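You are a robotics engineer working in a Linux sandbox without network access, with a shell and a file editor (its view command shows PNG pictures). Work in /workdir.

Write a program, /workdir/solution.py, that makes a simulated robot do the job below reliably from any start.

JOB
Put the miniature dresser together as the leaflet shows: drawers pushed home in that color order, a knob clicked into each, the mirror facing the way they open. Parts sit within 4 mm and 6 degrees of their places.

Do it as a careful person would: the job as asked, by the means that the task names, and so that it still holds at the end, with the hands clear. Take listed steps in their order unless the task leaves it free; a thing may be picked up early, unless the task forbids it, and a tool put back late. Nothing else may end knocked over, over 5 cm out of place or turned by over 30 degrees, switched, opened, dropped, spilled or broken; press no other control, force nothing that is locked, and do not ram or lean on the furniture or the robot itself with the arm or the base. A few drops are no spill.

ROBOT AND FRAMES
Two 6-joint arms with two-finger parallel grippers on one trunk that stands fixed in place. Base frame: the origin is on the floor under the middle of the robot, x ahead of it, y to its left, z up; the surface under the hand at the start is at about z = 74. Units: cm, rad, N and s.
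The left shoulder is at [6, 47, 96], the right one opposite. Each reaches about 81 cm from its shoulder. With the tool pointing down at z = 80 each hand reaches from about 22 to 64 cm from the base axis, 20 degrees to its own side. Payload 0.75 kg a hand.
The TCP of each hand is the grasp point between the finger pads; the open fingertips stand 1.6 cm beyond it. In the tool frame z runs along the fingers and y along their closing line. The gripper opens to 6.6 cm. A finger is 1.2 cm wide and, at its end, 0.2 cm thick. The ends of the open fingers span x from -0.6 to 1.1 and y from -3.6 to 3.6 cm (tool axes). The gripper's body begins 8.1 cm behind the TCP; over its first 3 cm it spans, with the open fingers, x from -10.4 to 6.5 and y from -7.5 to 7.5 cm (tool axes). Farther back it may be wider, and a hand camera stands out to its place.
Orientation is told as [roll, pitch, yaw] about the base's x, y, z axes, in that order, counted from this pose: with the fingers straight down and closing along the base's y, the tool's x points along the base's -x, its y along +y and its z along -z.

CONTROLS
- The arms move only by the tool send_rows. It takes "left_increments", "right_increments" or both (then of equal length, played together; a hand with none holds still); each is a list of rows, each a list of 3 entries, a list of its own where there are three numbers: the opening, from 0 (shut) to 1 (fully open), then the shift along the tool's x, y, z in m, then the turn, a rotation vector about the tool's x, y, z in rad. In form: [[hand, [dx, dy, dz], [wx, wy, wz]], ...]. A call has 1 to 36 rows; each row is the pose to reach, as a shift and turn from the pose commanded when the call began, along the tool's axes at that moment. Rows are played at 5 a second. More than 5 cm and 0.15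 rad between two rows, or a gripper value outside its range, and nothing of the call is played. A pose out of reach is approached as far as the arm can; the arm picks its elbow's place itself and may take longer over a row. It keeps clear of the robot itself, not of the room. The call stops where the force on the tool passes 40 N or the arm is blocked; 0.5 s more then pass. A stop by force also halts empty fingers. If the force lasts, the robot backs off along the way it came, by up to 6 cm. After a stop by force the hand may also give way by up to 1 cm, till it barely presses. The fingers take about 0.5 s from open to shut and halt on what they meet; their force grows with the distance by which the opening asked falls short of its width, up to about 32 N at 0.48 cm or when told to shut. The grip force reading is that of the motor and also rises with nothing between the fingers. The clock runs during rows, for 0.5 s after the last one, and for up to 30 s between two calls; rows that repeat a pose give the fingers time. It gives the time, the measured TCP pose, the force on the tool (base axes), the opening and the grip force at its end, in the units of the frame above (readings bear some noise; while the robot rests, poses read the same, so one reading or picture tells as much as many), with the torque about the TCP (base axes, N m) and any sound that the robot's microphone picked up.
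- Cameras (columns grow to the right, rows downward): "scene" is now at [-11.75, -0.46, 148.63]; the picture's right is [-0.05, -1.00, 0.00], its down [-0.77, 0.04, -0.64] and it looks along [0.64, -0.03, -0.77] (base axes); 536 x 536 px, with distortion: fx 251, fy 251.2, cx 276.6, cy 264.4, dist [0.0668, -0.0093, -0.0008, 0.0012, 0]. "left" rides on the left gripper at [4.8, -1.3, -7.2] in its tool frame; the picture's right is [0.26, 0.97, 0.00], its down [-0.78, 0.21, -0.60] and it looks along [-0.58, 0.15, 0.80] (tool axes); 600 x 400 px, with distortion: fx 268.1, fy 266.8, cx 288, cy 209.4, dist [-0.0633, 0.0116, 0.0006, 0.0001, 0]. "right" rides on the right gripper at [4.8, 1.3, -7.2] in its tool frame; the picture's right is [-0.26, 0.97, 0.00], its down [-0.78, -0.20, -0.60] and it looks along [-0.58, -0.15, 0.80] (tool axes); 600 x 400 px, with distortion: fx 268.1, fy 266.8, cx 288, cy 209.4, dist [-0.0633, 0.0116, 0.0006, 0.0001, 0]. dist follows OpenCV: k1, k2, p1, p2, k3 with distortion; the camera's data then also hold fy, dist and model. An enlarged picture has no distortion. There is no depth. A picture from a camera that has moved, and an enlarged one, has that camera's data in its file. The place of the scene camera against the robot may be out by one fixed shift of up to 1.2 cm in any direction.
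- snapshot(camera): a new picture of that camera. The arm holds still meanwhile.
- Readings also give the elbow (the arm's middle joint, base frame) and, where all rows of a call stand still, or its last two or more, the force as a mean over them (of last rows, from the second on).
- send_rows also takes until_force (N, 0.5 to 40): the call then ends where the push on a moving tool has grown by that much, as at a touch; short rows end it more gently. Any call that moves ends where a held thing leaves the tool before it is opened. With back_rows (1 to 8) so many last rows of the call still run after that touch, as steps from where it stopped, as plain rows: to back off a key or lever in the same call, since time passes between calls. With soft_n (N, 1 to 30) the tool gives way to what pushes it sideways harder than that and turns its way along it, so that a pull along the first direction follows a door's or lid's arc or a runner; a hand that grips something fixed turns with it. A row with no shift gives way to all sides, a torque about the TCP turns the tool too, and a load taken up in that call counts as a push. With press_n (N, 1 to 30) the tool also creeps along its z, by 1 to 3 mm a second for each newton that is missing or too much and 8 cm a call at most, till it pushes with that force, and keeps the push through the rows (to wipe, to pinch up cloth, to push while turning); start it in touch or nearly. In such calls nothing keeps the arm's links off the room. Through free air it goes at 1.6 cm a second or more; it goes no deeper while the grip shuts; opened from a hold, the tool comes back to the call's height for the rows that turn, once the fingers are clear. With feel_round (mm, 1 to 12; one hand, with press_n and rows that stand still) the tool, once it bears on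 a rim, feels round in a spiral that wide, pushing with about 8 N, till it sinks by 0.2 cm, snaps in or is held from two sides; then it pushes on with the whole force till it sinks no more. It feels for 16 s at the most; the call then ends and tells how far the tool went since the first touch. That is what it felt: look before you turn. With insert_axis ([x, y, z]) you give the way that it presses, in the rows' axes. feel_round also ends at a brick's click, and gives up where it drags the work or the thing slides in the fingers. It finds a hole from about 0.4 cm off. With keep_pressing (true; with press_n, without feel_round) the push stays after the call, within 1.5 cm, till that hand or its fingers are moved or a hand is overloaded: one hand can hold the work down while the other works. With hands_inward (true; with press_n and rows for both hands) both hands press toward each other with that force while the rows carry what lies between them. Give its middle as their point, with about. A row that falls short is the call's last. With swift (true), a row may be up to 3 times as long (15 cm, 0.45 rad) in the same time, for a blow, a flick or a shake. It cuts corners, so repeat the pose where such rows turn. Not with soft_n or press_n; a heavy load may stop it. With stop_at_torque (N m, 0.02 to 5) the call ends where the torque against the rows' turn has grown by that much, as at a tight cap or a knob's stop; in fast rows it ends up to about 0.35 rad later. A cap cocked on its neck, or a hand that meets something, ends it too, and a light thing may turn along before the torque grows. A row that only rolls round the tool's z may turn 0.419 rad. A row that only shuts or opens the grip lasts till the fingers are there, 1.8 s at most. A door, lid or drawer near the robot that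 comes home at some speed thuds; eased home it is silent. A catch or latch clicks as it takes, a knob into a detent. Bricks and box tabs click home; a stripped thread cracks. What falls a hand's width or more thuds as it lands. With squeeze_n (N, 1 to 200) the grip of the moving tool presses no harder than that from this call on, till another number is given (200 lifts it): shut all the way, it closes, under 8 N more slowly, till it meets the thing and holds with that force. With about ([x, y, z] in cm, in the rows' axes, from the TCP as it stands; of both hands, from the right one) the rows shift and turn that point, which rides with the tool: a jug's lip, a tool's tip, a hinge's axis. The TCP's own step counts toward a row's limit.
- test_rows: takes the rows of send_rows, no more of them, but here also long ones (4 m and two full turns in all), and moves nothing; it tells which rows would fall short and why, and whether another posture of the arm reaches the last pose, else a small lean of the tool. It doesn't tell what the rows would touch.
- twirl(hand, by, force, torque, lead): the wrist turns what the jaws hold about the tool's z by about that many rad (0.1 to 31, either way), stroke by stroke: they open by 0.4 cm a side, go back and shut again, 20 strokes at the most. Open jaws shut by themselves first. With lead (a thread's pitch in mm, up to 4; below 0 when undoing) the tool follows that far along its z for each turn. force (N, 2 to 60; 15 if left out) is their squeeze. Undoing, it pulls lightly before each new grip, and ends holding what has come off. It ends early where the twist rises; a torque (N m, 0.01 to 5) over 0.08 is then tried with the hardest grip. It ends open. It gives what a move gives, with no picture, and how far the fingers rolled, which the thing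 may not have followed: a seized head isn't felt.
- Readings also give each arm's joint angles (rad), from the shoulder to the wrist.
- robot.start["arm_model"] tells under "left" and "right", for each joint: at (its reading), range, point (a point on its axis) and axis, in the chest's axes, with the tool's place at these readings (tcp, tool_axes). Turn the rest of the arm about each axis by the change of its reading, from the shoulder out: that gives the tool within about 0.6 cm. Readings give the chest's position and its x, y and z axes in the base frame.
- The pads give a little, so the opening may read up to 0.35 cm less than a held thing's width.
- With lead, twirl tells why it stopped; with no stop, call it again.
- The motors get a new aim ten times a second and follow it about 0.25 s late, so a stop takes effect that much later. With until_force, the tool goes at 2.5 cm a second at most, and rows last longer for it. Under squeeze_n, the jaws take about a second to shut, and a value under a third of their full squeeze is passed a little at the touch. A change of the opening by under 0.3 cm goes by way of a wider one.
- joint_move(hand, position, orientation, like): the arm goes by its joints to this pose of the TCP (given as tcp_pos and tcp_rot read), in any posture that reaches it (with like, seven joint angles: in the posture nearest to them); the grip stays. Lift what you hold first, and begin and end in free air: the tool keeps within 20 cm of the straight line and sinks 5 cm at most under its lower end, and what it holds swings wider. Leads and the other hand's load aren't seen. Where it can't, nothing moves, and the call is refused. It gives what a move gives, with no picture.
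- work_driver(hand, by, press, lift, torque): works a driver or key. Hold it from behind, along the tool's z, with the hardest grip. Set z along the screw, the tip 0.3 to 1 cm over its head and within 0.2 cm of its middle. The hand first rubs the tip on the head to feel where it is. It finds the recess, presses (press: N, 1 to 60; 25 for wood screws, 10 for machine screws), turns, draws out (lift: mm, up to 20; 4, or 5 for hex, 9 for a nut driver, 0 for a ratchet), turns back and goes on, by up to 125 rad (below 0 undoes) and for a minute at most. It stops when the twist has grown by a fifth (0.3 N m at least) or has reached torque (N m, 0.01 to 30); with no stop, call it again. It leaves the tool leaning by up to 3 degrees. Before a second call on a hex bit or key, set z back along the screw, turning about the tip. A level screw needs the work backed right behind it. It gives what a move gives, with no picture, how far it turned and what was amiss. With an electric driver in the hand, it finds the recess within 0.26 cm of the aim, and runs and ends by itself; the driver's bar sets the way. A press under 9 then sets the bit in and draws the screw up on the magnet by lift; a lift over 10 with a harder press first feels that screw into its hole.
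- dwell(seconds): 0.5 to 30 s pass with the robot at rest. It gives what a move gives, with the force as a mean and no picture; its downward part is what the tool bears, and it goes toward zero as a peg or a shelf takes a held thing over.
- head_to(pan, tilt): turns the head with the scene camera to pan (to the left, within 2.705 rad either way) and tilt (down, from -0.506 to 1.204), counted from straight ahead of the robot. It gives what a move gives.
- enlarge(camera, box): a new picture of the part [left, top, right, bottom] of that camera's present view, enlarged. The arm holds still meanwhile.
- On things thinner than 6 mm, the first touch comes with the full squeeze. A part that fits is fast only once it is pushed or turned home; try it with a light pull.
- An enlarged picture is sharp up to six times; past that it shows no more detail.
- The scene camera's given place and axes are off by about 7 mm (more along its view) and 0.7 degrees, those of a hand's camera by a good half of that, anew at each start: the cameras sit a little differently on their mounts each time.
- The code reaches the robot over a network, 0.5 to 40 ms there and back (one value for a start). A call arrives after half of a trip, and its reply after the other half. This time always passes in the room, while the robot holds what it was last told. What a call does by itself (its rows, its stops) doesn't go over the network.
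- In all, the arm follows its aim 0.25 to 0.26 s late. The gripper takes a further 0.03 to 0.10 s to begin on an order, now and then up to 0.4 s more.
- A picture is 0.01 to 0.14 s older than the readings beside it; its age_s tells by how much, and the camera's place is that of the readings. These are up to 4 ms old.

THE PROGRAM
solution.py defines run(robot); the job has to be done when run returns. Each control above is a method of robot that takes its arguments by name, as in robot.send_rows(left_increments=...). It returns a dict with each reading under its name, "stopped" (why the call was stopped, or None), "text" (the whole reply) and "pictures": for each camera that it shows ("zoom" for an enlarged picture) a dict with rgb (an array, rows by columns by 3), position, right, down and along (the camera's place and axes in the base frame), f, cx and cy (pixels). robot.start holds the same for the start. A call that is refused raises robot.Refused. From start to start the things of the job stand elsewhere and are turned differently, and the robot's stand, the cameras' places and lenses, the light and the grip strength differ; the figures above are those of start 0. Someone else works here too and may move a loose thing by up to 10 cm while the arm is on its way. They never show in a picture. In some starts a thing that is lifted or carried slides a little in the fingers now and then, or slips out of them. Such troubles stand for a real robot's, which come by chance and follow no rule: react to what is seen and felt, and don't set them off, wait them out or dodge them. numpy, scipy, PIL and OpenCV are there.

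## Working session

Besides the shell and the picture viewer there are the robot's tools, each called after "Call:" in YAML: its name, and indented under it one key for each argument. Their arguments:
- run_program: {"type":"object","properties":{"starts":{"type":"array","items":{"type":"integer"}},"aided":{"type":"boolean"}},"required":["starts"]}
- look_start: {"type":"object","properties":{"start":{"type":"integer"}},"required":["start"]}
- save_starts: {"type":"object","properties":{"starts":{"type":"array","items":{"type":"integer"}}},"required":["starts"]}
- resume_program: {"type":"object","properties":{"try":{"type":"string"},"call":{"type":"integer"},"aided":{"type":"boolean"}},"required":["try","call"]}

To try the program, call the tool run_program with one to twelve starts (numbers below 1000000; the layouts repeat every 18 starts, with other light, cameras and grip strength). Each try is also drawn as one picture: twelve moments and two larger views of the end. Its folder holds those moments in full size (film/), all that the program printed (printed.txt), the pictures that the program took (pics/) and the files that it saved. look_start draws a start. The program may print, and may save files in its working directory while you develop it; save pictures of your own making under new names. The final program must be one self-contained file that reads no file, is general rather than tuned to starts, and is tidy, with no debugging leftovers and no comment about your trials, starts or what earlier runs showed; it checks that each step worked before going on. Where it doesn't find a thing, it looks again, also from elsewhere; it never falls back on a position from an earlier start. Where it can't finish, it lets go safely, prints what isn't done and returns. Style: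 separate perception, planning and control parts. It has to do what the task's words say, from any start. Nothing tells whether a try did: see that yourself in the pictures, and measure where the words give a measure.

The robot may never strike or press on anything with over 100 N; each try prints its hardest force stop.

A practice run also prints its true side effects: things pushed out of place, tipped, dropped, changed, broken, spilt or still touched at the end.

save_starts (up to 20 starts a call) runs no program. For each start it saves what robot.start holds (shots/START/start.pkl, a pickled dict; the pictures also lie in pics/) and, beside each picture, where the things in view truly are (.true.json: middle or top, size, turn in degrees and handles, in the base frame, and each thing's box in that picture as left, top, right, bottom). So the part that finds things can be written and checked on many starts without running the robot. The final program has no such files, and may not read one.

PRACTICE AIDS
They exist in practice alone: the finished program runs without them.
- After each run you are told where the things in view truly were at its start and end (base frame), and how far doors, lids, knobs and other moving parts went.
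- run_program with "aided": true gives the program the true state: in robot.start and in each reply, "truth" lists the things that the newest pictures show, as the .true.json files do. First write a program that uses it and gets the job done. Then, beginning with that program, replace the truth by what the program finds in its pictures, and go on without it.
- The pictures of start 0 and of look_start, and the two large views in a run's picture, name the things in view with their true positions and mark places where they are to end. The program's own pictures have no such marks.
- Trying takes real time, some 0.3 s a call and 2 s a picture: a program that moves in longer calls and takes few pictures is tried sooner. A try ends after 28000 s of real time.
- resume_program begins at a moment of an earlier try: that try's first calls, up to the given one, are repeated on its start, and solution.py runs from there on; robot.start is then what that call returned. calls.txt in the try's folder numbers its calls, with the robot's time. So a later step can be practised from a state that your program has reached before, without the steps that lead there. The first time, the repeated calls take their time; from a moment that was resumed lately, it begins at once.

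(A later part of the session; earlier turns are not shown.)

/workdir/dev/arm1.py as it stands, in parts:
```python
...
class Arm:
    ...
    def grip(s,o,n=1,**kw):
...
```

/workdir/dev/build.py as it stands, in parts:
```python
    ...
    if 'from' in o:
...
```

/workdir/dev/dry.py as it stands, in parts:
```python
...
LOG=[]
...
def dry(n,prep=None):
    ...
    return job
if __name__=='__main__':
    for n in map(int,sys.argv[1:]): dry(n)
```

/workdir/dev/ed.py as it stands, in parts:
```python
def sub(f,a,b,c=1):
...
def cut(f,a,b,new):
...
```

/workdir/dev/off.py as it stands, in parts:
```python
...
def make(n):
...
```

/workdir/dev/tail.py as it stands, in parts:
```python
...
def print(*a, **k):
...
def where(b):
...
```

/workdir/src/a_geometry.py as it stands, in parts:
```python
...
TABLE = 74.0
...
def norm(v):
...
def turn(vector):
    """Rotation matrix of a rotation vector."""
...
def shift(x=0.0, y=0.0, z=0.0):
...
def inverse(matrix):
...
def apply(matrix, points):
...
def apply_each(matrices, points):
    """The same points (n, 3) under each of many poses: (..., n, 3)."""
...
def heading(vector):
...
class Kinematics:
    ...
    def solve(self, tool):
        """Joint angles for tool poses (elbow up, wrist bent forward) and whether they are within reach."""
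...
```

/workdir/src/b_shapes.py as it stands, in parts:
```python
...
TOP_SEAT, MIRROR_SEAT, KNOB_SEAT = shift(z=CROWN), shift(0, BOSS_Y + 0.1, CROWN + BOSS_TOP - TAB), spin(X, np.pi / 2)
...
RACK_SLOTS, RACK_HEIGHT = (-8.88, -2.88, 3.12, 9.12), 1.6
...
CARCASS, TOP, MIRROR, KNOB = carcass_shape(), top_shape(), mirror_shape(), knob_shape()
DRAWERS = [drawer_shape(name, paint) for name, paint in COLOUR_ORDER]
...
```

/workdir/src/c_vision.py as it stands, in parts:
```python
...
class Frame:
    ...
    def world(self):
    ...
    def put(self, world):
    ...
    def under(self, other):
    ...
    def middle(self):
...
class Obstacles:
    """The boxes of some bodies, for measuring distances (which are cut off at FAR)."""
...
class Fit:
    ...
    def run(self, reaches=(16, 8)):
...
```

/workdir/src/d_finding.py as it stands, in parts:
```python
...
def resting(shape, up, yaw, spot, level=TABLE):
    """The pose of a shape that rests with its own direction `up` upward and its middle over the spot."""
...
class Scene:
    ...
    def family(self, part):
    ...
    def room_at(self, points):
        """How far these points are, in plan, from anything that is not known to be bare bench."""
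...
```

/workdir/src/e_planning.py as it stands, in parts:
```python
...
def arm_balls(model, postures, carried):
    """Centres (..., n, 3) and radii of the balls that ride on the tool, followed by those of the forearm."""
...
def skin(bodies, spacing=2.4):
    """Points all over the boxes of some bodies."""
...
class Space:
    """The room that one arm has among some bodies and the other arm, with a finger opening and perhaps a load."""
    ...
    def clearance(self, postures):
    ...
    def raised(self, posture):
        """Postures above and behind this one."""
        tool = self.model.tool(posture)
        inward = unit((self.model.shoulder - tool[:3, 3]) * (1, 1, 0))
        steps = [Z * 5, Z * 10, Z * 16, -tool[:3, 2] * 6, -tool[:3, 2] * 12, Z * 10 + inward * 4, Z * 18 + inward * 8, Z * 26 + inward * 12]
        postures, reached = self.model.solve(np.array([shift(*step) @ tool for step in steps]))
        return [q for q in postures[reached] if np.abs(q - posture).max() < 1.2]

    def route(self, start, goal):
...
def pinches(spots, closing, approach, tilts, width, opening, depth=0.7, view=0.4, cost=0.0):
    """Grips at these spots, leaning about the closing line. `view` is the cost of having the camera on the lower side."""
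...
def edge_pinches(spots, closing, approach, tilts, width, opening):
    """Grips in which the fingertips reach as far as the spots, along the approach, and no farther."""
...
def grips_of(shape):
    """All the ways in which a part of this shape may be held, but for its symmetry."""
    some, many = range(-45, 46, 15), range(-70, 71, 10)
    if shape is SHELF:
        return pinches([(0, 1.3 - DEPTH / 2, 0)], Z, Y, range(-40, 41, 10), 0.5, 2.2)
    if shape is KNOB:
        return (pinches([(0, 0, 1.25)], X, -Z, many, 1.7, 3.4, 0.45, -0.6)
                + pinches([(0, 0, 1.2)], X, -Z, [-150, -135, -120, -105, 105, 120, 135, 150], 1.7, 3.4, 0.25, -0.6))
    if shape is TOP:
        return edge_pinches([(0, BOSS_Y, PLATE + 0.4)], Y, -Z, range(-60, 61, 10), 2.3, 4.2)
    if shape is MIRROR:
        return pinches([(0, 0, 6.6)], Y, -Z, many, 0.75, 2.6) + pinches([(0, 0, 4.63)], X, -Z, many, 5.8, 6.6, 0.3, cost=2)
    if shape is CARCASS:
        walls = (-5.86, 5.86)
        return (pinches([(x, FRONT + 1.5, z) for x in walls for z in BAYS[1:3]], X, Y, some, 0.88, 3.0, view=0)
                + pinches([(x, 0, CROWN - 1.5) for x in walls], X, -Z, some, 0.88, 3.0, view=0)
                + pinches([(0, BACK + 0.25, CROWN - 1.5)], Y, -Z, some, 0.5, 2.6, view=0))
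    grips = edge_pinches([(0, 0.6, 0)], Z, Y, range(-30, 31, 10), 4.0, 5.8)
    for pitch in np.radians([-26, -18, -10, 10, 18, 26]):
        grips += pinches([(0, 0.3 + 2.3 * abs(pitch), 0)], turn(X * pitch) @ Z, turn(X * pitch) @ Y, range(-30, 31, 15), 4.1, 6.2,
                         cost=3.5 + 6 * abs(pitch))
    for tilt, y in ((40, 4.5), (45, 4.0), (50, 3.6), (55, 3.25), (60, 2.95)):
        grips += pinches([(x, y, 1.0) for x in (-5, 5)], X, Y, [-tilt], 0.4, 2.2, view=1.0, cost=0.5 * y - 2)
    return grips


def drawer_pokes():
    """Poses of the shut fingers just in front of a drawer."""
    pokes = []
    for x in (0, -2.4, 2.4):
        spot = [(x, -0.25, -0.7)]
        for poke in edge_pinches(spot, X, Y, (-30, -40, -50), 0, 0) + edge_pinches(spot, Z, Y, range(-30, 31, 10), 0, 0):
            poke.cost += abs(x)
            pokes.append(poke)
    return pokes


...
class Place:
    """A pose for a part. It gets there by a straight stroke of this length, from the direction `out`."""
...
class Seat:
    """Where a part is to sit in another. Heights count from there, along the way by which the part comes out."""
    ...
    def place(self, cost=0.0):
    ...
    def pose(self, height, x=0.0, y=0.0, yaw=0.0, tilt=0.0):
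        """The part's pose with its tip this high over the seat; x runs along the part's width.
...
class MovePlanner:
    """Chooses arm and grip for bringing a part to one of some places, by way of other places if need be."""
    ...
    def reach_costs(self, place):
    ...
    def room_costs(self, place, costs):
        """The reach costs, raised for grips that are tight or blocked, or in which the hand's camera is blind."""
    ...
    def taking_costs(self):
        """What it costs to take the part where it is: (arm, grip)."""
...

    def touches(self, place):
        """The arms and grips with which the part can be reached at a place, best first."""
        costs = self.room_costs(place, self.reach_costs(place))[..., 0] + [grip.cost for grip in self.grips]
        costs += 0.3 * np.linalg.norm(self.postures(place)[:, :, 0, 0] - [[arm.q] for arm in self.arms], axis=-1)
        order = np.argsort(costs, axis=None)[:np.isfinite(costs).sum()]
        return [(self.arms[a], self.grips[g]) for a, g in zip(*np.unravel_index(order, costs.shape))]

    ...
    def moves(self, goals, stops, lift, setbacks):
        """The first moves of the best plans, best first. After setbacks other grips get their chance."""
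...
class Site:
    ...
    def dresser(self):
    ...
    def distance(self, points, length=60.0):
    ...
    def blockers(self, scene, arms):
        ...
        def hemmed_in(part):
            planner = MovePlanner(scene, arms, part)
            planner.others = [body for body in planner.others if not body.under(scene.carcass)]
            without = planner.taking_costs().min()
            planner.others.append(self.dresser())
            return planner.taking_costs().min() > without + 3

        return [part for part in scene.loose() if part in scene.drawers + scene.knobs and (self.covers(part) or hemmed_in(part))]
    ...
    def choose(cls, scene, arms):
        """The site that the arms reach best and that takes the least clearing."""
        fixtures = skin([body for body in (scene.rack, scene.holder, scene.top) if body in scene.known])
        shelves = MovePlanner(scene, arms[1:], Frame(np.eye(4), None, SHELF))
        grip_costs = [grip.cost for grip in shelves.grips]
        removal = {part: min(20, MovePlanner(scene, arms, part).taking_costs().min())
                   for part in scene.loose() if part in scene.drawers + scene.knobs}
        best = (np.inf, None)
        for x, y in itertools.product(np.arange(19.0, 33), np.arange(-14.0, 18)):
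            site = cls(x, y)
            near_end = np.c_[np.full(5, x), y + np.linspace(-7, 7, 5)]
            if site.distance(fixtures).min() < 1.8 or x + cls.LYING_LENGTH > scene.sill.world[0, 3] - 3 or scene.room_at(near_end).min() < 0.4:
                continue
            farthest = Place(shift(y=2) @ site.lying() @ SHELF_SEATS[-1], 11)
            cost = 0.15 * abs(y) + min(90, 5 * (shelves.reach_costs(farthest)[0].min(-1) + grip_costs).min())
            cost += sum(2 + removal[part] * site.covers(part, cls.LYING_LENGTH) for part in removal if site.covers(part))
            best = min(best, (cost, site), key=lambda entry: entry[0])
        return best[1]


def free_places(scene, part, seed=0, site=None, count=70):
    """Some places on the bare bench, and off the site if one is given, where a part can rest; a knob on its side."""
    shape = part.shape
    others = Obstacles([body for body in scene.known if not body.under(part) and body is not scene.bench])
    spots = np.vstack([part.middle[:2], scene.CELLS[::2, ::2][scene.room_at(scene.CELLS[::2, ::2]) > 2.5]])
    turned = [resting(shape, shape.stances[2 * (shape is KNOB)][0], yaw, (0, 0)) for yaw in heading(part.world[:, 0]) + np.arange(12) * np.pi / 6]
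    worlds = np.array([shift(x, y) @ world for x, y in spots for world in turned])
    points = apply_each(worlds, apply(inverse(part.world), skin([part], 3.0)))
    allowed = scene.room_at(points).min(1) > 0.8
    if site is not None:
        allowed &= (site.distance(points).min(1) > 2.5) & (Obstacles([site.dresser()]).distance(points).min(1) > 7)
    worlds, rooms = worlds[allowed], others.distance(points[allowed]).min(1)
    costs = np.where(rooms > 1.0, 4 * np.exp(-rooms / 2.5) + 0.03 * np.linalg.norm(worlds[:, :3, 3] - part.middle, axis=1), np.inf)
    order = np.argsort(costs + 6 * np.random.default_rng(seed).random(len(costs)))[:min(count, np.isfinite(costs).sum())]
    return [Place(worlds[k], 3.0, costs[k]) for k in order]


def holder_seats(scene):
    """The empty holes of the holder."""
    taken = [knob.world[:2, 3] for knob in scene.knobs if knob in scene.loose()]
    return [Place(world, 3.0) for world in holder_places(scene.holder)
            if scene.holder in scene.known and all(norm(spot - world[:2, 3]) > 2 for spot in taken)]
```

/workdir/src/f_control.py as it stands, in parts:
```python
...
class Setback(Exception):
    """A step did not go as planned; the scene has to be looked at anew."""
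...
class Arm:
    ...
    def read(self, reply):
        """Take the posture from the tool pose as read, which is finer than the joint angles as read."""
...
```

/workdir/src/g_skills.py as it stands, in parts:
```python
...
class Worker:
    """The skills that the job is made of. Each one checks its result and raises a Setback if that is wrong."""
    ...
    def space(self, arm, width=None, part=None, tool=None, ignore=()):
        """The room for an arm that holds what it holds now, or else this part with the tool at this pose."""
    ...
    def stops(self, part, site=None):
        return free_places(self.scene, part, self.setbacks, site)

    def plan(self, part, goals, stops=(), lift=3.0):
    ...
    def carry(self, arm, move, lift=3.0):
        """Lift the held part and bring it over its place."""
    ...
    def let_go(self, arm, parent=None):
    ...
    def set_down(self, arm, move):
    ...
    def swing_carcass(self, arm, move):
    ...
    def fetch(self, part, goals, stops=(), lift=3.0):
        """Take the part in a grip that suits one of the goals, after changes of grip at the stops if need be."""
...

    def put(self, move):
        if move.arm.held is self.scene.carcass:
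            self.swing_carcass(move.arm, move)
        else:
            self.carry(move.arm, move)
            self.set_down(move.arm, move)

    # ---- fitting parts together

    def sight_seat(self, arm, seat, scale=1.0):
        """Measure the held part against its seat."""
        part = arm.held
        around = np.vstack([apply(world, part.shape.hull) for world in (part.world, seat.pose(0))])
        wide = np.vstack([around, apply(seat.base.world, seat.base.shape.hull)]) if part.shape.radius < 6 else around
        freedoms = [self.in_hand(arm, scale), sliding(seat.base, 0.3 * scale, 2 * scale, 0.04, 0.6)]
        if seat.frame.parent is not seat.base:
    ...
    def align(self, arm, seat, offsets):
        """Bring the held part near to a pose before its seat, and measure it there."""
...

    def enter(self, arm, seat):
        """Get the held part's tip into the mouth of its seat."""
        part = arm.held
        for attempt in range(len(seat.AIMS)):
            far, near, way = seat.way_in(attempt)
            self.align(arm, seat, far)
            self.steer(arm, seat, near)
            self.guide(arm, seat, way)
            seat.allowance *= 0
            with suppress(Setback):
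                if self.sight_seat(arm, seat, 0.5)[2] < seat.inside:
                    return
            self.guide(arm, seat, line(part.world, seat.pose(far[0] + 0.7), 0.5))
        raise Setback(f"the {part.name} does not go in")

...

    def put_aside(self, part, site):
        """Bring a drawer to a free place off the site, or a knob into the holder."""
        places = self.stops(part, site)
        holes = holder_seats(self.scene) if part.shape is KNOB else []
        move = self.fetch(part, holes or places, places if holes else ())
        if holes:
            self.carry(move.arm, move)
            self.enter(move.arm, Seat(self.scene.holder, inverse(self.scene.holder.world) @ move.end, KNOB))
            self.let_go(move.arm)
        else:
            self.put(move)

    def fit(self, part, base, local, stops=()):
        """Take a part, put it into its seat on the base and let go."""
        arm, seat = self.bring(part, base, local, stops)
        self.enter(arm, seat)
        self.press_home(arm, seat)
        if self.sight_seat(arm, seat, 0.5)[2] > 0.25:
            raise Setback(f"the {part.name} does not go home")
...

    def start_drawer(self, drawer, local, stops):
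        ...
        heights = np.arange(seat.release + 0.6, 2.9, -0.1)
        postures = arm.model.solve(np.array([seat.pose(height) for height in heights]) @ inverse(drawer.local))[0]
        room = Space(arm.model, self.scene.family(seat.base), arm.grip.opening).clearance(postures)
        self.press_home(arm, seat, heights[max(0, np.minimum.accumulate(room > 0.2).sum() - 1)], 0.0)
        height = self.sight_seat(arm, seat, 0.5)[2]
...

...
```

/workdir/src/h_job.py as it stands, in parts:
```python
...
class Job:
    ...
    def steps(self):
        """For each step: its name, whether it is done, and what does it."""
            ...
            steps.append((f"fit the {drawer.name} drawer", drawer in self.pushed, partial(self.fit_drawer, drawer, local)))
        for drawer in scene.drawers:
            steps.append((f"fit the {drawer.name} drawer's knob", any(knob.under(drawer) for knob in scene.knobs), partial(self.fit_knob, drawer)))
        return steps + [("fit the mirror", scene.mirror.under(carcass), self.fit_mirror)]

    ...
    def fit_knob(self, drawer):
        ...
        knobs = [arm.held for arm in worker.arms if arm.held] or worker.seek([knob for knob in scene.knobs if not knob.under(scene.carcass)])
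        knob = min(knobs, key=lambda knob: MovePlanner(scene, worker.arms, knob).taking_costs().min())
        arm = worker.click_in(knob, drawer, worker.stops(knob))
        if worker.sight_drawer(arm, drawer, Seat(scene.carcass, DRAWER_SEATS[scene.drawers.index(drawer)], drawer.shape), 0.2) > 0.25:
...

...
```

```bash
cd /workdir; cp -r src src_v9; cat > /tmp/e1.py <<'E'
exec(open('/workdir/dev/ed.py').read())
cut('e','''    grips = edge_pinches([(0, 0.6, 0)], Z, Y, range(-30, 31, 10), 4.0, 5.8)''','def drawer_pokes','''    grips = edge_pinches([(0, 0.6, 0)], Z, Y, range(-30, 31, 10), 4.0, 5.8)
    for pitch in np.radians([10, 18]):
        grips += pinches([(0, 0.3 + 2.3 * pitch, 0)], turn(X * -pitch) @ Z, turn(X * -pitch) @ Y, range(-30, 31, 15), 4.1, 6.2, cost=3.5 + 15 * pitch)
    for tilt, y in ((40, 4.5), (45, 4.0), (50, 3.6), (55, 3.25), (60, 2.95)):
        grips += pinches([(x, y, 1.0) for x in (-5, 5)], X, Y, [-tilt], 0.4, 2.2, view=1.0, cost=0.5 * y - 2)
    grips += pinches([(x, 4.5, 1.0) for x in (-5, 5)], X, -Z, (-45, -15, 15), 0.4, 2.2, cost=2)
    return grips + [grip for side in (-1, 1) for grip in pinches([(4.6 * side, 0.6, 0)], Z, Y, [45 * side], 4.0, 5.8, 0.3, cost=4)]


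''')
sub('e','''    def touches(self, place):''','''    def effort(self, place=None):
        """The cost of the best grip that takes the part where it is and, if a place is given, suits that too."""
        costs = self.taking_costs() + [grip.cost for grip in self.grips]
        return (costs if place is None else costs + self.room_costs(place, self.reach_costs(place)).min(-1)).min()

    def touches(self, place):''')
sub('e','''            without = planner.taking_costs().min()
            planner.others.append(self.dresser())
            return planner.taking_costs().min() > without + 3
''','''            without = planner.effort()
            planner.others.append(self.dresser())
            return planner.effort() > without + 2
''')
sub('e','MovePlanner(scene, arms, part).taking_costs().min())','MovePlanner(scene, arms, part).effort())')
cut('e','def free_places','def holder_seats','''def free_places(scene, part, seed=0, site=None, count=70):
    """Some places on the bare bench, and off the site if one is given, where a part can rest; a knob on its side."""
    shape = part.shape
    others = Obstacles([body for body in scene.known if not body.under(part) and body is not scene.bench])
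    spots = np.vstack([part.middle[:2], scene.CELLS[::2, ::2][scene.room_at(scene.CELLS[::2, ::2]) > 2.5]])
    ups = [shape.stances[2 * (shape is KNOB)][0]]
    if shape in DRAWERS and part.world[2, 2] > 0.9:
        ups.append(shape.stances[1][0])
    turned = [resting(shape, up, yaw, (0, 0)) for up in ups for yaw in heading(part.world[:, 0]) + np.arange(12) * np.pi / 6]
    worlds = np.array([shift(x, y) @ world for x, y in spots for world in turned])
    points = apply_each(worlds, apply(inverse(part.world), skin([part], 3.0)))
    allowed = scene.room_at(points).min(1) > 0.8
    if site is not None:
        allowed &= (site.distance(points).min(1) > 2.5) & (Obstacles([site.dresser()]).distance(points).min(1) > 7)
    worlds, rooms = worlds[allowed], others.distance(points[allowed]).min(1)
    costs = np.where(rooms > 1.0, 4 * np.exp(-rooms / 2.5) + 0.03 * np.linalg.norm(worlds[:, :3, 3] - part.middle, axis=1), np.inf)
    order = np.argsort(costs + 6 * np.random.default_rng(seed).random(len(costs)))[:min(count, np.isfinite(costs).sum())]
    return [Place(worlds[k], 3.0, costs[k] + 5 * (shape is KNOB)) for k in order]


''')
sub('g','''        return free_places(self.scene, part, self.setbacks, site)
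''','''        """Where a part can be put down for a while."""
        return free_places(self.scene, part, self.setbacks, site) + (holder_seats(self.scene) if part.shape is KNOB else [])
''')
cut('g','''    def put(self, move):''','''    # ---- fitting parts together''','''    def put(self, move):
        arm, holder = move.arm, self.scene.holder
        if arm.held is self.scene.carcass:
            return self.swing_carcass(arm, move)
        self.carry(arm, move)
        if arm.held.shape is KNOB and move.end[2, 2] > 0.9:
            self.enter(arm, Seat(holder, inverse(holder.world) @ move.end, KNOB))
            self.let_go(arm)
        else:
            self.set_down(arm, move)

''')
cut('g','''    def put_aside(self, part, site):''','''    def fit(self, part, base''','''    def put_aside(self, part, site):
        """Bring a drawer or a knob off the site."""
        self.put(self.fetch(part, self.stops(part, site), self.stops(part)))

''')
sub('g','''            self.align(arm, seat, far)
            self.steer''','''            self.align(arm, seat, far)
            if self.room_for_hand(arm, seat, [seat.release + 0.4 * (seat.release > 0)])[0] < -0.3:
                raise Setback(f"the {part.name} has shifted in the fingers")
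            self.steer''')
sub('g','''    def enter(self, arm, seat):''','''    def room_for_hand(self, arm, seat, heights):
        """How far the open hand would be from other things with the held part at these heights over its seat."""
        postures = arm.model.solve(np.array([seat.pose(height) for height in heights]) @ inverse(arm.held.local))[0]
        return Space(arm.model, self.scene.family(seat.base), arm.grip.opening).clearance(postures)

    def enter(self, arm, seat):''')
sub('g','''        postures = arm.model.solve(np.array([seat.pose(height) for height in heights]) @ inverse(drawer.local))[0]
        room = Space(arm.model, self.scene.family(seat.base), arm.grip.opening).clearance(postures)
''','''        room = self.room_for_hand(arm, seat, heights)
''')
sub('h','''        for drawer in scene.drawers:
            steps.append((f"fit the {drawer.name} drawer's knob"''','''        for drawer in reversed(scene.drawers):
            steps.append((f"fit the {drawer.name} drawer's knob"''')
sub('h','''        knob = min(knobs, key=lambda knob: MovePlanner(scene, worker.arms, knob).taking_costs().min())
''','''        place = Seat(drawer, KNOB_SEAT, KNOB).place()
        planners = [MovePlanner(scene, worker.arms, knob) for knob in knobs]
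        knob = min(planners, key=lambda planner: min(planner.effort(place), planner.effort() + 20)).part
''')
E
python /tmp/e1.py; grep -n "def pinches" -A12 src/e_planning.py | head -5; (python dev/dry.py 3 7 8 > /tmp/d1.txt 2>&1 &); python dev/dry.py 12 15 11; sleep 20; cat /tmp/d1.txt
```

```text
148:def pinches(spots, closing, approach, tilts, width, opening, depth=0.7, view=0.4, cost=0.0):
149-    """Grips at these spots, leaning about the closing line. `view` is the cost of having the camera on the lower side."""
150-    grips = []
151-    for spot, tilt, side in itertools.product(spots, np.radians(tilts), (-1, 1)):
152-        along = turn(closing * tilt) @ approach
The dresser is together.
12 site 28.0 2.0 blL knR caL* caL shR shR shR caL toR* toR crL grL teL blL knR knR knR knR miR rows 2542 45s
fit the teal drawer: no way to move the teal
fit the teal drawer: no way to move the teal
Not done: fit the teal drawer; fit the blue drawer; fit the blue drawer's knob; fit the teal drawer's knob; fit the green drawer's knob; fit the cream drawer's knob; fit the mirror
15 site 28.0 2.0 blL knR caL* caL shR shR shR caL toR* toR crL grL rows 1351 18s
fit the teal drawer: no way to move the teal
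fit the teal drawer: no way to move the teal
Not done: fit the teal drawer; fit the blue drawer; fit the blue drawer's knob; fit the teal drawer's knob; fit the green drawer's knob; fit the cream drawer's knob; fit the mirror
11 site 28.0 2.0 caL* caL shR shR shR knR caL toR* toR crL grL rows 1345 17s
The dresser is together.
3 site 28.0 -7.0 crR teL knR caR shR shR shR caR toR crL grL teL* teL blL knR knR knR knR miR rows 2640 42s
The dresser is together.
7 site 24.0 0.0 crL teL caR shR shR shR caR toR* toR crL grL teL* teR blL knR knR knR knR* knR miR rows 2632 39s
```

```bash
cd /workdir; cat > /tmp/e1.py <<'E'
exec(open('/workdir/dev/ed.py').read())
sub('e','turn(X * -pitch) @ Z, turn(X * -pitch) @ Y','turn(X * pitch) @ Z, turn(X * pitch) @ Y')
E
python /tmp/e1.py; cat /tmp/d1.txt | tail -2; (python dev/dry.py 0 1 2 4 5 6 9 10 > /tmp/d1.txt 2>&1 &); python dev/dry.py 15 11 13 14 16 17 3 8; sleep 30; cat /tmp/d1.txt
```

```text
Not done: fit the top; fit the cream drawer; fit the green drawer; fit the teal drawer; fit the blue drawer; fit the blue drawer's knob; fit the teal drawer's knob; fit the green drawer's knob; fit the cream drawer's knob; fit the mirror
8 site 24.0 -3.0 knR knR knR caR shR shR shR caR toR* rows 931 25s
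The dresser is together.
15 site 28.0 2.0 blL knR caL* caL shR shR shR caL toR* toR crL grL teL* teL blL* blL knR knR knR knR miR rows 2660 39s
The dresser is together.
11 site 28.0 2.0 caL* caL shR shR shR knR caL toR* toR crL grL teL* teL blL* blL knR knR knR knR miR rows 2673 40s
fit the top: no way to move the top
fit the top: no way to move the top
Not done: fit the top; fit the cream drawer; fit the green drawer; fit the teal drawer; fit the blue drawer; fit the blue drawer's knob; fit the teal drawer's knob; fit the green drawer's knob; fit the cream drawer's knob; fit the mirror
13 site 28.0 7.0 grL knR caL shR shR shR caL rows 725 12s
The dresser is together.
14 site 24.0 7.0 crL knR caL shR shR shR caL toR* toL crL grL teL blL knR knL knR knR miR rows 2483 37s
The dresser is together.
16 site 24.0 -2.0 crR* crR caR shR shR shR caR toR crR grL teL blL knR knR knR knR miR rows 2319 34s
The dresser is together.
17 site 28.0 2.0 blL knR knR caL shR shR shR caL toR* toR crL grL teL blL knR knR knR knR miR rows 2580 42s
The dresser is together.
3 site 28.0 -7.0 crR teL knR caR shR shR shR caR toR crL grL teL* teL blL knR knR knR knR miR rows 2640 44s
fit the top: no way to move the top
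fit the top: no way to move the top
Not done: fit the top; fit the cream drawer; fit the green drawer; fit the teal drawer; fit the blue drawer; fit the blue drawer's knob; fit the teal drawer's knob; fit the green drawer's knob; fit the cream drawer's knob; fit the mirror
8 site 24.0 -3.0 knR knR knR caR shR shR shR caR toR* rows 931 31s
The dresser is together.
0 site 24.0 -3.0 caR shR shR shR caR toR* toR crL grL teL* teL blL* blL knR knR knR knR miR rows 2323 36s
The dresser is together.
1 site 24.0 -3.0 knR caR shR shR shR caR toR* toR crL* crR grL teL blL* blL knR knR knR knR miR rows 2541 38s
The dresser is together.
2 site 24.0 -4.0 crL grL caR shR shR shR caR toR* toR crL grL teL* teL blL* blL knR knR knR knR miR rows 2663 42s
The dresser is together.
4 site 24.0 2.0 crL knR knR caL* caL shR shR shR caL toR* toR crL grL teL blR knR knR knR knR miR rows 2708 45s
The dresser is together.
5 site 24.0 2.0 crL blL knR caL shR shR shR caL toR* toR crL grL teL* teL blL* blL knR knR knR knR miR rows 2738 42s
The dresser is together.
6 site 24.0 0.0 crR* crL caL shR shR shR caR toR crL grL* grL teL* teL blL* blL knR knR knR knR miR rows 2615 43s
The dresser is together.
9 site 24.0 -3.0 knR caR shR shR shR caR toR* toR crL grL teL* teL blL* blL knR knR knR knR miR rows 2563 44s
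```

```bash
cd /workdir; cat > dev/t48.py <<'E'
exec(open('/workdir/dev/dry.py').read().split("if __name__")[0])
for n in (8,13):
    job=dry(n); S=job.scene; W=job.worker
    print(where(S.top),where(S.carcass),[k.middle.round(0) for k in S.knobs+S.drawers])
    P=MovePlanner(S,W.arms,S.top); goal=Seat(S.carcass,TOP_SEAT,TOP).place()
    g=P.room_costs(goal,P.reach_costs(goal))[...,0]; t=P.taking_costs()
    for a in (0,1):
        print('goal',g[a].round(1)); print('take',t[a].round(1))
    st=W.stops(S.top); print(len(st),[(p.world[:2,3].round(0),round(np.degrees(heading(p.world[:,0])))) for p in st[:70]])
    gen=P.moves([goal],st,3.0,0)
    for m in itertools.islice(gen,3): print(m.arm.side,m.last,m.end[:3,3])
E
python dev/t48.py
```

```text
fit the top: no way to move the top
fit the top: no way to move the top
Not done: fit the top; fit the cream drawer; fit the green drawer; fit the teal drawer; fit the blue drawer; fit the blue drawer's knob; fit the teal drawer's knob; fit the green drawer's knob; fit the cream drawer's knob; fit the mirror
8 site 24.0 -3.0 knR knR knR caR shR shR shR caR toR* rows 931 29s
top [ 48.8 -35.7  75.2] z[0. 0. 1.] x[-0.99 -0.14  0.  ] carcass [45.5 -3.  85.7] z[0. 0. 1.] x[ 0. -1.  0.] [array([ 38., -31.,  76.]), array([ 38., -36.,  76.]), array([ 33., -31.,  76.]), array([ 27., -28.,  75.]), array([49., 22., 78.]), array([34., 30., 78.]), array([46., 34., 78.]), array([39., 11., 78.])]
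goal [0.2 0.2 0.2 0.2 0.5 0.6 inf inf inf inf inf inf inf inf inf inf inf inf inf inf inf inf inf inf inf inf]
take [inf inf inf inf inf inf inf inf inf inf inf inf inf inf inf inf inf inf inf inf inf inf inf inf inf inf]
goal [inf inf inf inf inf inf inf inf inf inf inf inf inf inf inf inf inf 1.5 0.4 0.3 0.2 0.2 0.2 0.2 0.1 0.1]
take [inf inf inf inf inf inf inf inf inf inf inf inf 0.2 inf 0.3 inf 1.3 2.6 inf inf inf 2.1 inf inf inf inf]
4 [(array([ 49., -36.]), -172), (array([ 49., -36.]), 8), (array([32., -2.]), 98), (array([32., -2.]), -82)]
right True [45.5  -3.   96.58]
right True [45.5  -3.   96.58]
fit the top: no way to move the top
fit the top: no way to move the top
Not done: fit the top; fit the cream drawer; fit the green drawer; fit the teal drawer; fit the blue drawer; fit the blue drawer's knob; fit the teal drawer's knob; fit the green drawer's knob; fit the cream drawer's knob; fit the mirror
13 site 28.0 7.0 grL knR caL shR shR shR caL rows 725 10s
top [ 54.6 -23.4  75.2] z[0. 0. 1.] x[1. 0. 0.] carcass [45.5  7.  85.7] z[0. 0. 1.] x[ 0. -1.  0.] [array([ 33., -27.,  75.]), array([ 38., -21.,  76.]), array([ 46., -26.,  75.]), array([ 43., -21.,  76.]), array([36., 30., 78.]), array([32., 48., 78.]), array([47., 39., 78.]), array([48., 22., 78.])]
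goal [0.1 0.1 0.1 0.1 0.2 0.2 0.2 0.2 0.4 0.5 inf inf inf inf inf inf inf inf inf inf inf inf inf inf inf inf]
take [inf inf inf inf inf inf inf inf inf inf inf inf inf inf inf inf inf inf inf inf inf inf inf inf inf inf]
goal [inf inf inf inf inf inf inf inf inf inf inf inf inf inf inf inf inf inf inf inf inf inf 0.6 0.5 0.3 0.3]
take [inf inf inf inf 1.3 0.8 0.6 0.6 0.3 0.3 0.3 0.3 0.5 0.5 inf inf inf inf inf inf inf inf inf inf inf inf]
4 [(array([ 56., -26.]), -90), (array([ 54., -26.]), -90), (array([ 54., -26.]), 90), (array([ 56., -26.]), 90)]
```

```bash
cd /workdir; cat > dev/t48.py <<'E'
exec(open('/workdir/dev/dry.py').read().split("if __name__")[0])
def why(space,q):
    c,r=arm_balls(space.model,q[None],space.carried); d=space.obstacles.distance(c)[0]-r; k=d.argmin(); return d[k].round(2),c[0,k].round(1),k,len(r)
for n in (8,13):
    job=dry(n); S=job.scene; W=job.worker
    P=MovePlanner(S,W.arms,S.top); goal=Seat(S.carcass,TOP_SEAT,TOP).place()
    st=W.stops(S.top); arm=W.arms[1]
    for p in st:
        print(p.world[:2,3].round(0),round(np.degrees(heading(p.world[:,0]))),'reach',P.reach_costs(p)[1,-10:,0].round(1),'room',P.room_costs(p,P.reach_costs(p))[1,-10:,0].round(1))
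        q=P.postures(p)[1,:,0]
        if np.isfinite(P.reach_costs(p)[1,-4,0]): print([why(Space(arm.model,P.others,4.2),q[g,0]) for g in (-4,-3)])
    for m in itertools.islice(P.moves([goal],st,3.0,0),3):
        tool=m.start@m.grip.tool; space=W.space(m.arm,m.grip.width,S.top,tool)
        ends=m.arm.model.solve(np.array([shift(z=3)@tool,m.place.lift@m.end@m.grip.tool]))[0]
        print(tool[:3].round(2),ends,[why(space,e) for e in ends],len(space.raised(ends[0])),len(space.raised(ends[1])))
E
python dev/t48.py
```

```text
fit the top: no way to move the top
fit the top: no way to move the top
Not done: fit the top; fit the cream drawer; fit the green drawer; fit the teal drawer; fit the blue drawer; fit the blue drawer's knob; fit the teal drawer's knob; fit the green drawer's knob; fit the cream drawer's knob; fit the mirror
8 site 24.0 -3.0 knR knR knR caR shR shR shR caR toR* rows 931 27s
[ 49. -36.] -172 reach [1.1 2.4 inf inf inf 1.9 inf inf inf inf] room [1.3 2.6 inf inf inf 2.1 inf inf inf inf]
[ 49. -36.] 8 reach [inf 0.2 inf 1.1 inf inf inf inf inf inf] room [inf inf inf inf inf inf inf inf inf inf]
[32. -2.] 98 reach [2.8 3.  inf inf inf inf inf inf inf inf] room [2.9 3.2 inf inf inf inf inf inf inf inf]
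[32. -2.] -82 reach [0.1 0.1 0.2 0.2 0.2 0.2 0.1 0.1 0.1 0.1] room [inf inf inf inf inf inf inf inf inf inf]
[(np.float64(-2.34), array([40.8, -9.1, 83.3]), np.int64(80), 109), (np.float64(-2.38), array([ 34.5, -15.9,  80.2]), np.int64(93), 109)]
[[  0.76   0.14   0.64  47.69]
 [  0.11  -0.99   0.09 -37.02]
 [  0.64   0.    -0.77  76.53]] [[ 0.28  0.38  2.3  -2.77  0.24 -0.25]
 [ 0.63  0.54  1.09  0.61  1.14  2.05]] [(np.float64(2.61), array([ 41.1, -31.3,  77. ]), np.int64(101), 209), (np.float64(2.38), array([ 48.8, -10. ,  99.3]), np.int64(111), 209)] 0 6
[[  0.93   0.14   0.34  48.11]
 [  0.13  -0.99   0.05 -36.96]
 [  0.34   0.    -0.94  76.76]] [[ 0.25  0.39  2.04 -0.11  0.36 -2.93]
 [ 0.73  0.8   0.49  0.26  1.61  2.34]] [(np.float64(2.61), array([ 41.1, -31.3,  77. ]), np.int64(101), 209), (np.float64(2.38), array([ 42.2, -10. ,  99.3]), np.int64(107), 209)] 0 0
fit the top: no way to move the top
fit the top: no way to move the top
Not done: fit the top; fit the cream drawer; fit the green drawer; fit the teal drawer; fit the blue drawer; fit the blue drawer's knob; fit the teal drawer's knob; fit the green drawer's knob; fit the cream drawer's knob; fit the mirror
13 site 28.0 7.0 grL knR caL shR shR shR caL rows 725 10s
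[ 56. -26.] -90 reach [0.2 0.2 0.2 0.2 0.2 0.3 0.4 0.4 0.7 0.8] room [inf inf inf inf inf inf inf inf inf inf]
[(np.float64(-1.79), array([ 63.6, -34.2,  83.3]), np.int64(80), 109), (np.float64(-1.47), array([ 63.6, -34.6,  82.8]), np.int64(83), 109)]
[ 54. -26.] -90 reach [0.1 0.1 0.1 0.1 0.1 0.2 0.2 0.2 0.4 0.5] room [inf inf inf inf inf inf inf inf inf inf]
[(np.float64(-1.32), array([ 61.6, -34.2,  83.3]), np.int64(80), 109), (np.float64(-0.99), array([ 61.6, -34.6,  82.8]), np.int64(83), 109)]
[ 54. -26.] 90 reach [0.4 0.5 1.5 1.8 inf inf inf inf inf inf] room [0.6 0.7 1.7 2.1 inf inf inf inf inf inf]
[ 56. -26.] 90 reach [0.8 1.  inf inf inf inf inf inf inf inf] room [inf inf inf inf inf inf inf inf inf inf]
```

```bash
cd /workdir; cat > /tmp/e1.py <<'E'
exec(open('/workdir/dev/ed.py').read())
sub('e','''        return [q for q in postures[reached] if np.abs(q - posture).max() < 1.2]
''','''        nearby = [q for q in postures[reached] if np.abs(q - posture).max() < 1.2]
        return nearby + [posture - (0, lean, 0, 0, 0, 0) for lean in (0.2, 0.45) if len(nearby) < 5]
''')
cut('e','def free_places','def holder_seats','''def free_places(scene, part, seed=0, site=None, count=70):
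    """Some places where a part can rest, on the bare bench or on the rack, and off the site if one is given; a knob on its side."""
    shape = part.shape
    others = Obstacles([body for body in scene.known if not body.under(part) and body not in (scene.bench, scene.rack)])
    spots = np.vstack([part.middle[:2], scene.CELLS[::2, ::2][scene.room_at(scene.CELLS[::2, ::2]) > 2.5]])
    spots = np.insert(spots, 2, 0, 1)
    if shape is not KNOB:
        spots = np.vstack([spots, apply(shift(z=-TABLE) @ scene.rack.world, [(x, y, RACK_HEIGHT) for x in (-1, 1, 3) for y in (-1.5, 0, 1.5)])])
    ups = [shape.stances[2 * (shape is KNOB)][0]]
    if shape in DRAWERS and part.world[2, 2] > 0.9:
        ups.append(shape.stances[1][0])
    turned = [resting(shape, up, yaw, (0, 0)) for up in ups for yaw in np.arange(12) * np.pi / 6]
    worlds = np.array([shift(*spot) @ world for spot in spots for world in turned])
    points = apply_each(worlds, apply(inverse(part.world), skin([part], 3.0)))
    off_rack = Obstacles([scene.rack]).distance(points)
    on_rack = (points[..., 2].min(1) > TABLE + 1) & (off_rack < 0.3).any(1)
    allowed = on_rack | ((scene.room_at(points).min(1) > 0.8) & (off_rack.min(1) > 1.0))
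    if site is not None:
        allowed &= (site.distance(points).min(1) > 2.5) & (Obstacles([site.dresser()]).distance(points).min(1) > 7) & ~on_rack
    worlds, rooms = worlds[allowed], others.distance(points[allowed]).min(1)
    costs = np.where(rooms > 1.0, 4 * np.exp(-rooms / 2.5) + 0.03 * np.linalg.norm(worlds[:, :3, 3] - part.middle, axis=1), np.inf)
    order = np.argsort(costs + 6 * np.random.default_rng(seed).random(len(costs)))[:min(count, np.isfinite(costs).sum())]
    return [Place(worlds[k], 3.0, costs[k] + 5 * (shape is KNOB)) for k in order]


''')
E
python /tmp/e1.py; tail -2 /tmp/d1.txt; (python dev/dry.py 0 1 2 4 5 6 7 9 10 > /tmp/d1.txt 2>&1 &); python dev/dry.py 8 13 15 11 12 14 16 17 3 | grep -v '^The dr'; sleep 30; grep -v '^The dr' /tmp/d1.txt
```

```text
The dresser is together.
10 site 28.0 2.0 crL blR knR caL shR shR shR caL toR* toR crL grL teL* teL blR* blR knR knR knR knR miR rows 2687 45s
8 site 24.0 -3.0 knR knR knR caR shR shR shR caR toR* toR crL grL teL* teL blL* blL knR knR knR knR miR rows 2685 63s
13 site 28.0 7.0 grL knR caL shR shR shR caL toR* toR crL grL teL* teL blL* blL knR knR knR knR miR rows 2533 37s
15 site 28.0 2.0 blL knR caL* caL shR shR shR caL toR* toR crL grL teL* teL blL* blL knR knR knR knR miR rows 2677 40s
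11 site 28.0 2.0 caL* caL shR shR shR knR caL toR* toR crL grL teL* teL blL* blL knR knR knR knR miR rows 2668 41s
12 site 28.0 2.0 blL knR caL* caL shR shR shR caL toR* toR crL grL teL blL knR knR knR knR miR rows 2494 48s
14 site 24.0 7.0 crL knR caL shR shR shR caL toR* toR crL grL teL blL knR knL knR knR miR rows 2424 37s
16 site 24.0 -2.0 crR caR shR shR shR caR toR crR grL teL blL knR knR knR knR miR rows 2280 29s
17 site 28.0 2.0 blL knR knR caL shR shR shR caL toR* toR crL grL teL blL* blL knR knR knR knR miR rows 2624 43s
3 site 28.0 -7.0 crR teL knR caR shR shR shR caR toR crR grL teL blL knR knR knR knR miR rows 2547 43s
0 site 24.0 -3.0 caR shR shR shR caR toR* toR crL grL teL* teL blL* blL knR knR knR knR miR rows 2347 33s
1 site 24.0 -3.0 knR caR shR shR shR caR toR* toR crL* crL grL teL blL* blL knR knR knR knR miR rows 2558 40s
2 site 24.0 -4.0 crL grL caR shR shR shR caR toR* toR crL grL teL* teL blL* blL knR knR knR knR miR rows 2695 38s
4 site 24.0 2.0 crL knR knR caL* caL shR shR shR caL toR* toR crL grL teL blR knR knR knR knR miR rows 2707 47s
5 site 24.0 2.0 crL blL knR caL shR shR shR caL toR* toR crL grL teL* teL blR* blR knR knR knR knR miR rows 2772 43s
6 site 24.0 0.0 crR* crL caL shR shR shR caR toR crL grL* grL teL* teL blL* blL knR knR knR knR miR rows 2560 33s
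7 site 24.0 0.0 crL teL caR shR shR shR caR toR* toR crL grL teL* teR blL knR knR knR knR* knR miR rows 2643 52s
9 site 24.0 -3.0 knR caR shR shR shR caR toR* toR crL grL teL* teL blL* blL knR knR knR knR miR rows 2580 45s
10 site 28.0 2.0 crL blR knR caL shR shR shR caL toR* toR crL grL teL* teL blR* blR knR knR knR knR miR rows 2735 50s
```

```bash
cd /workdir; head -c 1500 /tmp/top.txt; echo ...; awk '/python|sim/{c[$12]+=$9;n[$12]++} END{for(k in c) print k,c[k],n[k]}' /tmp/top.txt; grep -c '^top' /tmp/top.txt; grep 'Cpu' /tmp/top.txt | awk '{print $2,$8}' | head -60 | tr '\n' ';'
```

```text
  PID USER      PR  NI    VIRT    RES    SHR S  %CPU  %MEM     TIME+ COMMAND
    1 root      10 -10   66048  13908   9916 S   0.0   0.3   1:05.09 process_api
    2 root      20   0       0      0      0 S   0.0   0.0   0:00.00 kthreadd
    3 root      20   0       0      0      0 S   0.0   0.0   0:00.00 pool_workqueue_release
    4 root       0 -20       0      0      0 I   0.0   0.0   0:00.00 kworker/R-rcu_gp
    5 root       0 -20       0      0      0 I   0.0   0.0   0:00.00 kworker/R-sync_wq
    6 root       0 -20       0      0      0 I   0.0   0.0   0:00.00 kworker/R-kvfree_rcu_reclaim
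--
  PID USER      PR  NI    VIRT    RES    SHR S  %CPU  %MEM     TIME+ COMMAND
  439 root      20   0   29176  23548   5624 S   0.5   0.6   1:29.98 python3.13
    1 root      10 -10   67136  13964   9916 S   0.2   0.3   1:05.38 process_api
 4392 root      20   0       0      0      0 I   0.2   0.0   0:26.13 kdamond.0
  444 agent     20   0    6028   5060   3764 S   0.0   0.1   0:00.75 bash
   15 root      20   0       0      0      0 I   0.0   0.0   0:02.47 rcu_preempt
   23 root      rt   0       0      0      0 S   0.0   0.0   0:00.19 migration/1
--
  PID USER      PR  NI    VIRT    RES    SHR S  %CPU  %MEM     TIME+ COMMAND
 6944 agent     20   0  492000 115200  55048 R  14.8   2.8   0:17.73 python3.13
 6922 agent     20   0  515144 138408  55288 S  14.3   3.4   0:17.21 python3.13
 6930 agent     20   0  526264 149312  55160 S  13.6   3.7   0:16.31 python3.13
 6942 agent     20   0  5...
python3.13 466.7 74
0
```

```bash
cd /workdir; cat > dev/t49.py <<'E'
exec(open('/workdir/dev/off.py').read())
for n in range(18):
    job=make(n); S=job.scene; r=S.rack.world[:3,3]
    f=lambda b:'(%.0f,%.0f'%tuple((b.middle-r)[:2])+(',%.0f)'%np.degrees(heading(b.world[:,0])) if b.shape is not KNOB else ')'+'^_v'[int(1.5-1.2*b.world[2,2])])
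    print(n,r[:2].round(0),'C',f(S.carcass),'%.1f'%S.carcass.world[2,2],'T',f(S.top),'D',*[f(d) for d in S.drawers],'K',*[f(k) for k in S.knobs if k in S.known])
E
python dev/t49.py
```

```text
0 [ 43. -19.] C (-5,21,-9) 1.0 T (6,-15,-2) D (2,34,-36) (-3,47,42) (10,46,60) (-9,35,115) K (-6,-8)^ (-10,-17)^ (-15,-15)^
1 [ 43. -19.] C (7,16,-90) 1.0 T (7,-14,-2) D (10,31,-102) (-10,45,-172) (6,42,-8) (-3,34,-176) K (-15,-10)^ (-7,-22)^ (-6,18)^ (-14,2)^
2 [ 43. -29.] C (7,16,-90) 1.0 T (7,-15,0) D (3,31,-31) (-13,26,117) (8,44,76) (-7,44,-90) K (-13,3)^ (-5,13)^ (-15,-3)^
3 [ 48. -24.] C (7,15,-93) 1.0 T (5,-18,-163) D (-2,17,92) (10,43,99) (2,28,2) (-6,44,111) K (-6,-9)^ (-10,-17)^ (-16,-15)^ (-11,12)^
4 [ 43. -14.] C (2,14,92) 1.0 T (7,-15,0) D (9,26,-171) (-8,47,-125) (3,39,81) (-7,30,-178) K (-13,24)^ (-15,-18)^ (-10,11)^
5 [ 43. -14.] C (7,16,-89) 1.0 T (6,-16,-5) D (9,27,-12) (-10,34,-89) (9,45,-84) (-4,16,109) K (-16,-16)^ (-9,-8)_ (-16,20)^
6 [ 43. -19.] C (-8,22,-157) 1.0 T (6,-16,175) D (7,16,-79) (-11,42,-33) (2,37,-12) (8,50,-24) K (-13,-10)^ (-14,1)^ (12,8)^ (-15,-22)^
7 [ 43. -19.] C (7,16,-90) 1.0 T (7,-15,0) D (-10,18,-93) (6,49,-5) (8,31,-56) (-5,37,163) K (-7,-8)^ (-4,-9)^ (-15,-6)v (0,7)^
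8 [ 43. -19.] C (7,16,-87) 1.0 T (6,-17,-22) D (6,41,-24) (-9,49,-180) (3,53,179) (-4,30,-142) K (-9,14)^ (-8,19)^ (-4,20)^ (-16,-9)^
9 [ 43. -19.] C (1,14,-88) 1.0 T (7,-16,0) D (6,31,-92) (-9,44,-90) (6,45,-106) (-6,30,-109) K (-14,22)^ (-12,-8)^ (-3,-9)^
10 [ 48. -24.] C (7,21,-98) 1.0 T (7,-17,59) D (-12,37,37) (-0,44,78) (7,43,-79) (-3,24,90) K (-6,13)^ (-8,-22)^ (-1,15)^ (-17,-22)^
11 [ 48. -14.] C (-8,17,3) 1.0 T (6,-15,1) D (10,30,-17) (-2,44,-68) (10,42,-82) (-8,31,-100) K (-15,-11)^ (12,6)^ (13,-6)^ (-14,3)^
12 [ 48. -14.] C (5,16,99) 1.0 T (6,-15,-1) D (8,30,-90) (-5,41,78) (11,43,97) (-10,20,-62) K (-16,-13)^ (-13,-18)^ (-13,12)^ (-2,-9)_
13 [48. -9.] C (6,16,-87) 1.0 T (7,-15,0) D (-12,38,55) (-15,22,-101) (-1,48,-52) (-0,30,-156) K (-15,-18)^ (-4,15)^ (-2,-18)_
14 [43. -9.] C (6,18,-85) 1.0 T (6,-15,3) D (8,30,179) (-9,46,-3) (4,43,42) (-7,29,7) K (-14,-1)^ (-9,15)^ (-4,-20)^ (-7,-8)^
15 [ 48. -14.] C (5,17,93) 1.0 T (5,-14,-4) D (-2,33,20) (-2,44,34) (11,33,-85) (-11,14,-125) K (-10,-12)^ (-8,-8)^ (-12,-1)^ (-3,17)^
16 [ 43. -19.] C (-5,20,-119) 1.0 T (3,-20,177) D (10,23,40) (4,45,9) (-9,33,-1) (-13,46,-79) K (-13,-7)^ (-15,-21)^ (-16,-17)^ (-16,7)^
17 [ 48. -14.] C (4,21,-73) 1.0 T (7,-15,0) D (6,34,-164) (-13,46,-50) (3,46,118) (-10,29,120) K (-15,8)^ (-16,-11)^ (-14,-3)^ (-14,20)^
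```

```bash
cd /workdir; cat > dev/fuzz.py <<'E'
# dry runs on random layouts, with one "someone moves a thing" event
exec(open('/workdir/dev/dry.py').read().split("if __name__")[0])
def fits(S,b,gap=0.7):
    o=[x for x in S.known+S.clutter if not x.under(b) and x is not S.bench]; p=skin([b],1.0); r=S.rack.world[:3,3]
    return Obstacles(o).distance(p).min()>gap and p[:,0].min()>r[0]-19.5 and p[:,1].min()>r[1]-25 and p[:,0].max()<r[0]+15 and Obstacles([b]).distance(skin([x for x in o if x is not S.sill],1.5)).min()>gap
def scatter(job,rnd):
    S=job.scene; r=S.rack.world[:3,3]
    for b in S.drawers+S.knobs+[S.carcass,S.top]: S.known.remove(b)
    def drop(b,xs,ys,up,gap=0.7):
        for _ in range(3000):
            b.put(resting(b.shape,up,rnd.uniform(-np.pi,np.pi),r[:2]+(rnd.uniform(*xs),rnd.uniform(*ys))))
            if fits(S,b,gap): S.known.append(b); return
        raise KeyError
    drop(S.carcass,(-8,8),(14,22),Z); drop(S.top,(2,8),(-20,-14),Z,0.3)
    for d in S.drawers: drop(d,(-15,11),(14,53),d.shape.stances[0][0],1.2)
    for k in S.knobs: drop(k,(-17,13),(-22,24),KNOB.stances[rnd.choice([0]*12+[1,2])][0],1.2)
pinch0=Worker.pinch; EV={}
def pinch(s,arm,part,grip,base):
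    EV['n']-=1
    if EV['n']==0 and part is base and part not in s.scene.shelves+[s.scene.mirror]:
        S=s.scene; w=part.world; rnd=EV['rnd']
        for _ in range(200):
            a=rnd.uniform(0,6.3); part.put(shift(*(rnd.uniform(4,10)*np.array([np.cos(a),np.sin(a)])))@w)
            if fits(S,part) and w[2,3]<74+part.shape.radius+4: LOG.append('<moved>'); raise Setback('moved')
        part.put(w)
    return pinch0(s,arm,part,grip,base)
Worker.pinch=pinch
def fuzz(seed):
    rnd=np.random.default_rng(seed); EV.update(n=rnd.integers(1,20),rnd=rnd)
    job=make(int(rnd.integers(18))); job.robot.Refused=KeyError; S=job.scene; LOG.clear(); t=time.time()
    S.known+=[k for k in S.knobs if k not in S.known]
    try: scatter(job,rnd)
    except KeyError: return
    out=[]; globals()['print']=lambda *a,**k:out.append(str(a[0])[:70])
    job.MOST_SETBACKS=3
    try: job.run()
    except Exception: out.append(traceback.format_exc()[-600:])
    globals()['print']=_print
    print(seed,'OK ' if 'together' in out[-1] else 'BAD','site',job.site and (float(job.site.x),float(job.site.y)),' '.join(LOG),'%.0fs'%(time.time()-t),[o for o in dict.fromkeys(out[:-1]) if 'moved' not in o] or '',out[-1] if 'Error' in out[-1] else '',flush=True)
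    return job
if __name__=='__main__':
    for n in range(int(sys.argv[1]),int(sys.argv[2])): fuzz(n)
E
python dev/build.py; rm -rf /tmp/snap; mkdir -p /tmp/snap; (nice python dev/fuzz.py 0 50 > /tmp/f1.txt 2>&1 &) ; sleep 60; cat /tmp/f1.txt
```

```text
0 OK  site (28.0, 2.0) teL knR knR knR knR caL* caR* caL shR shR shR caL toR* toR crL grL teL* <moved> teL* teL blL knR knR knR knR miR 48s  
```

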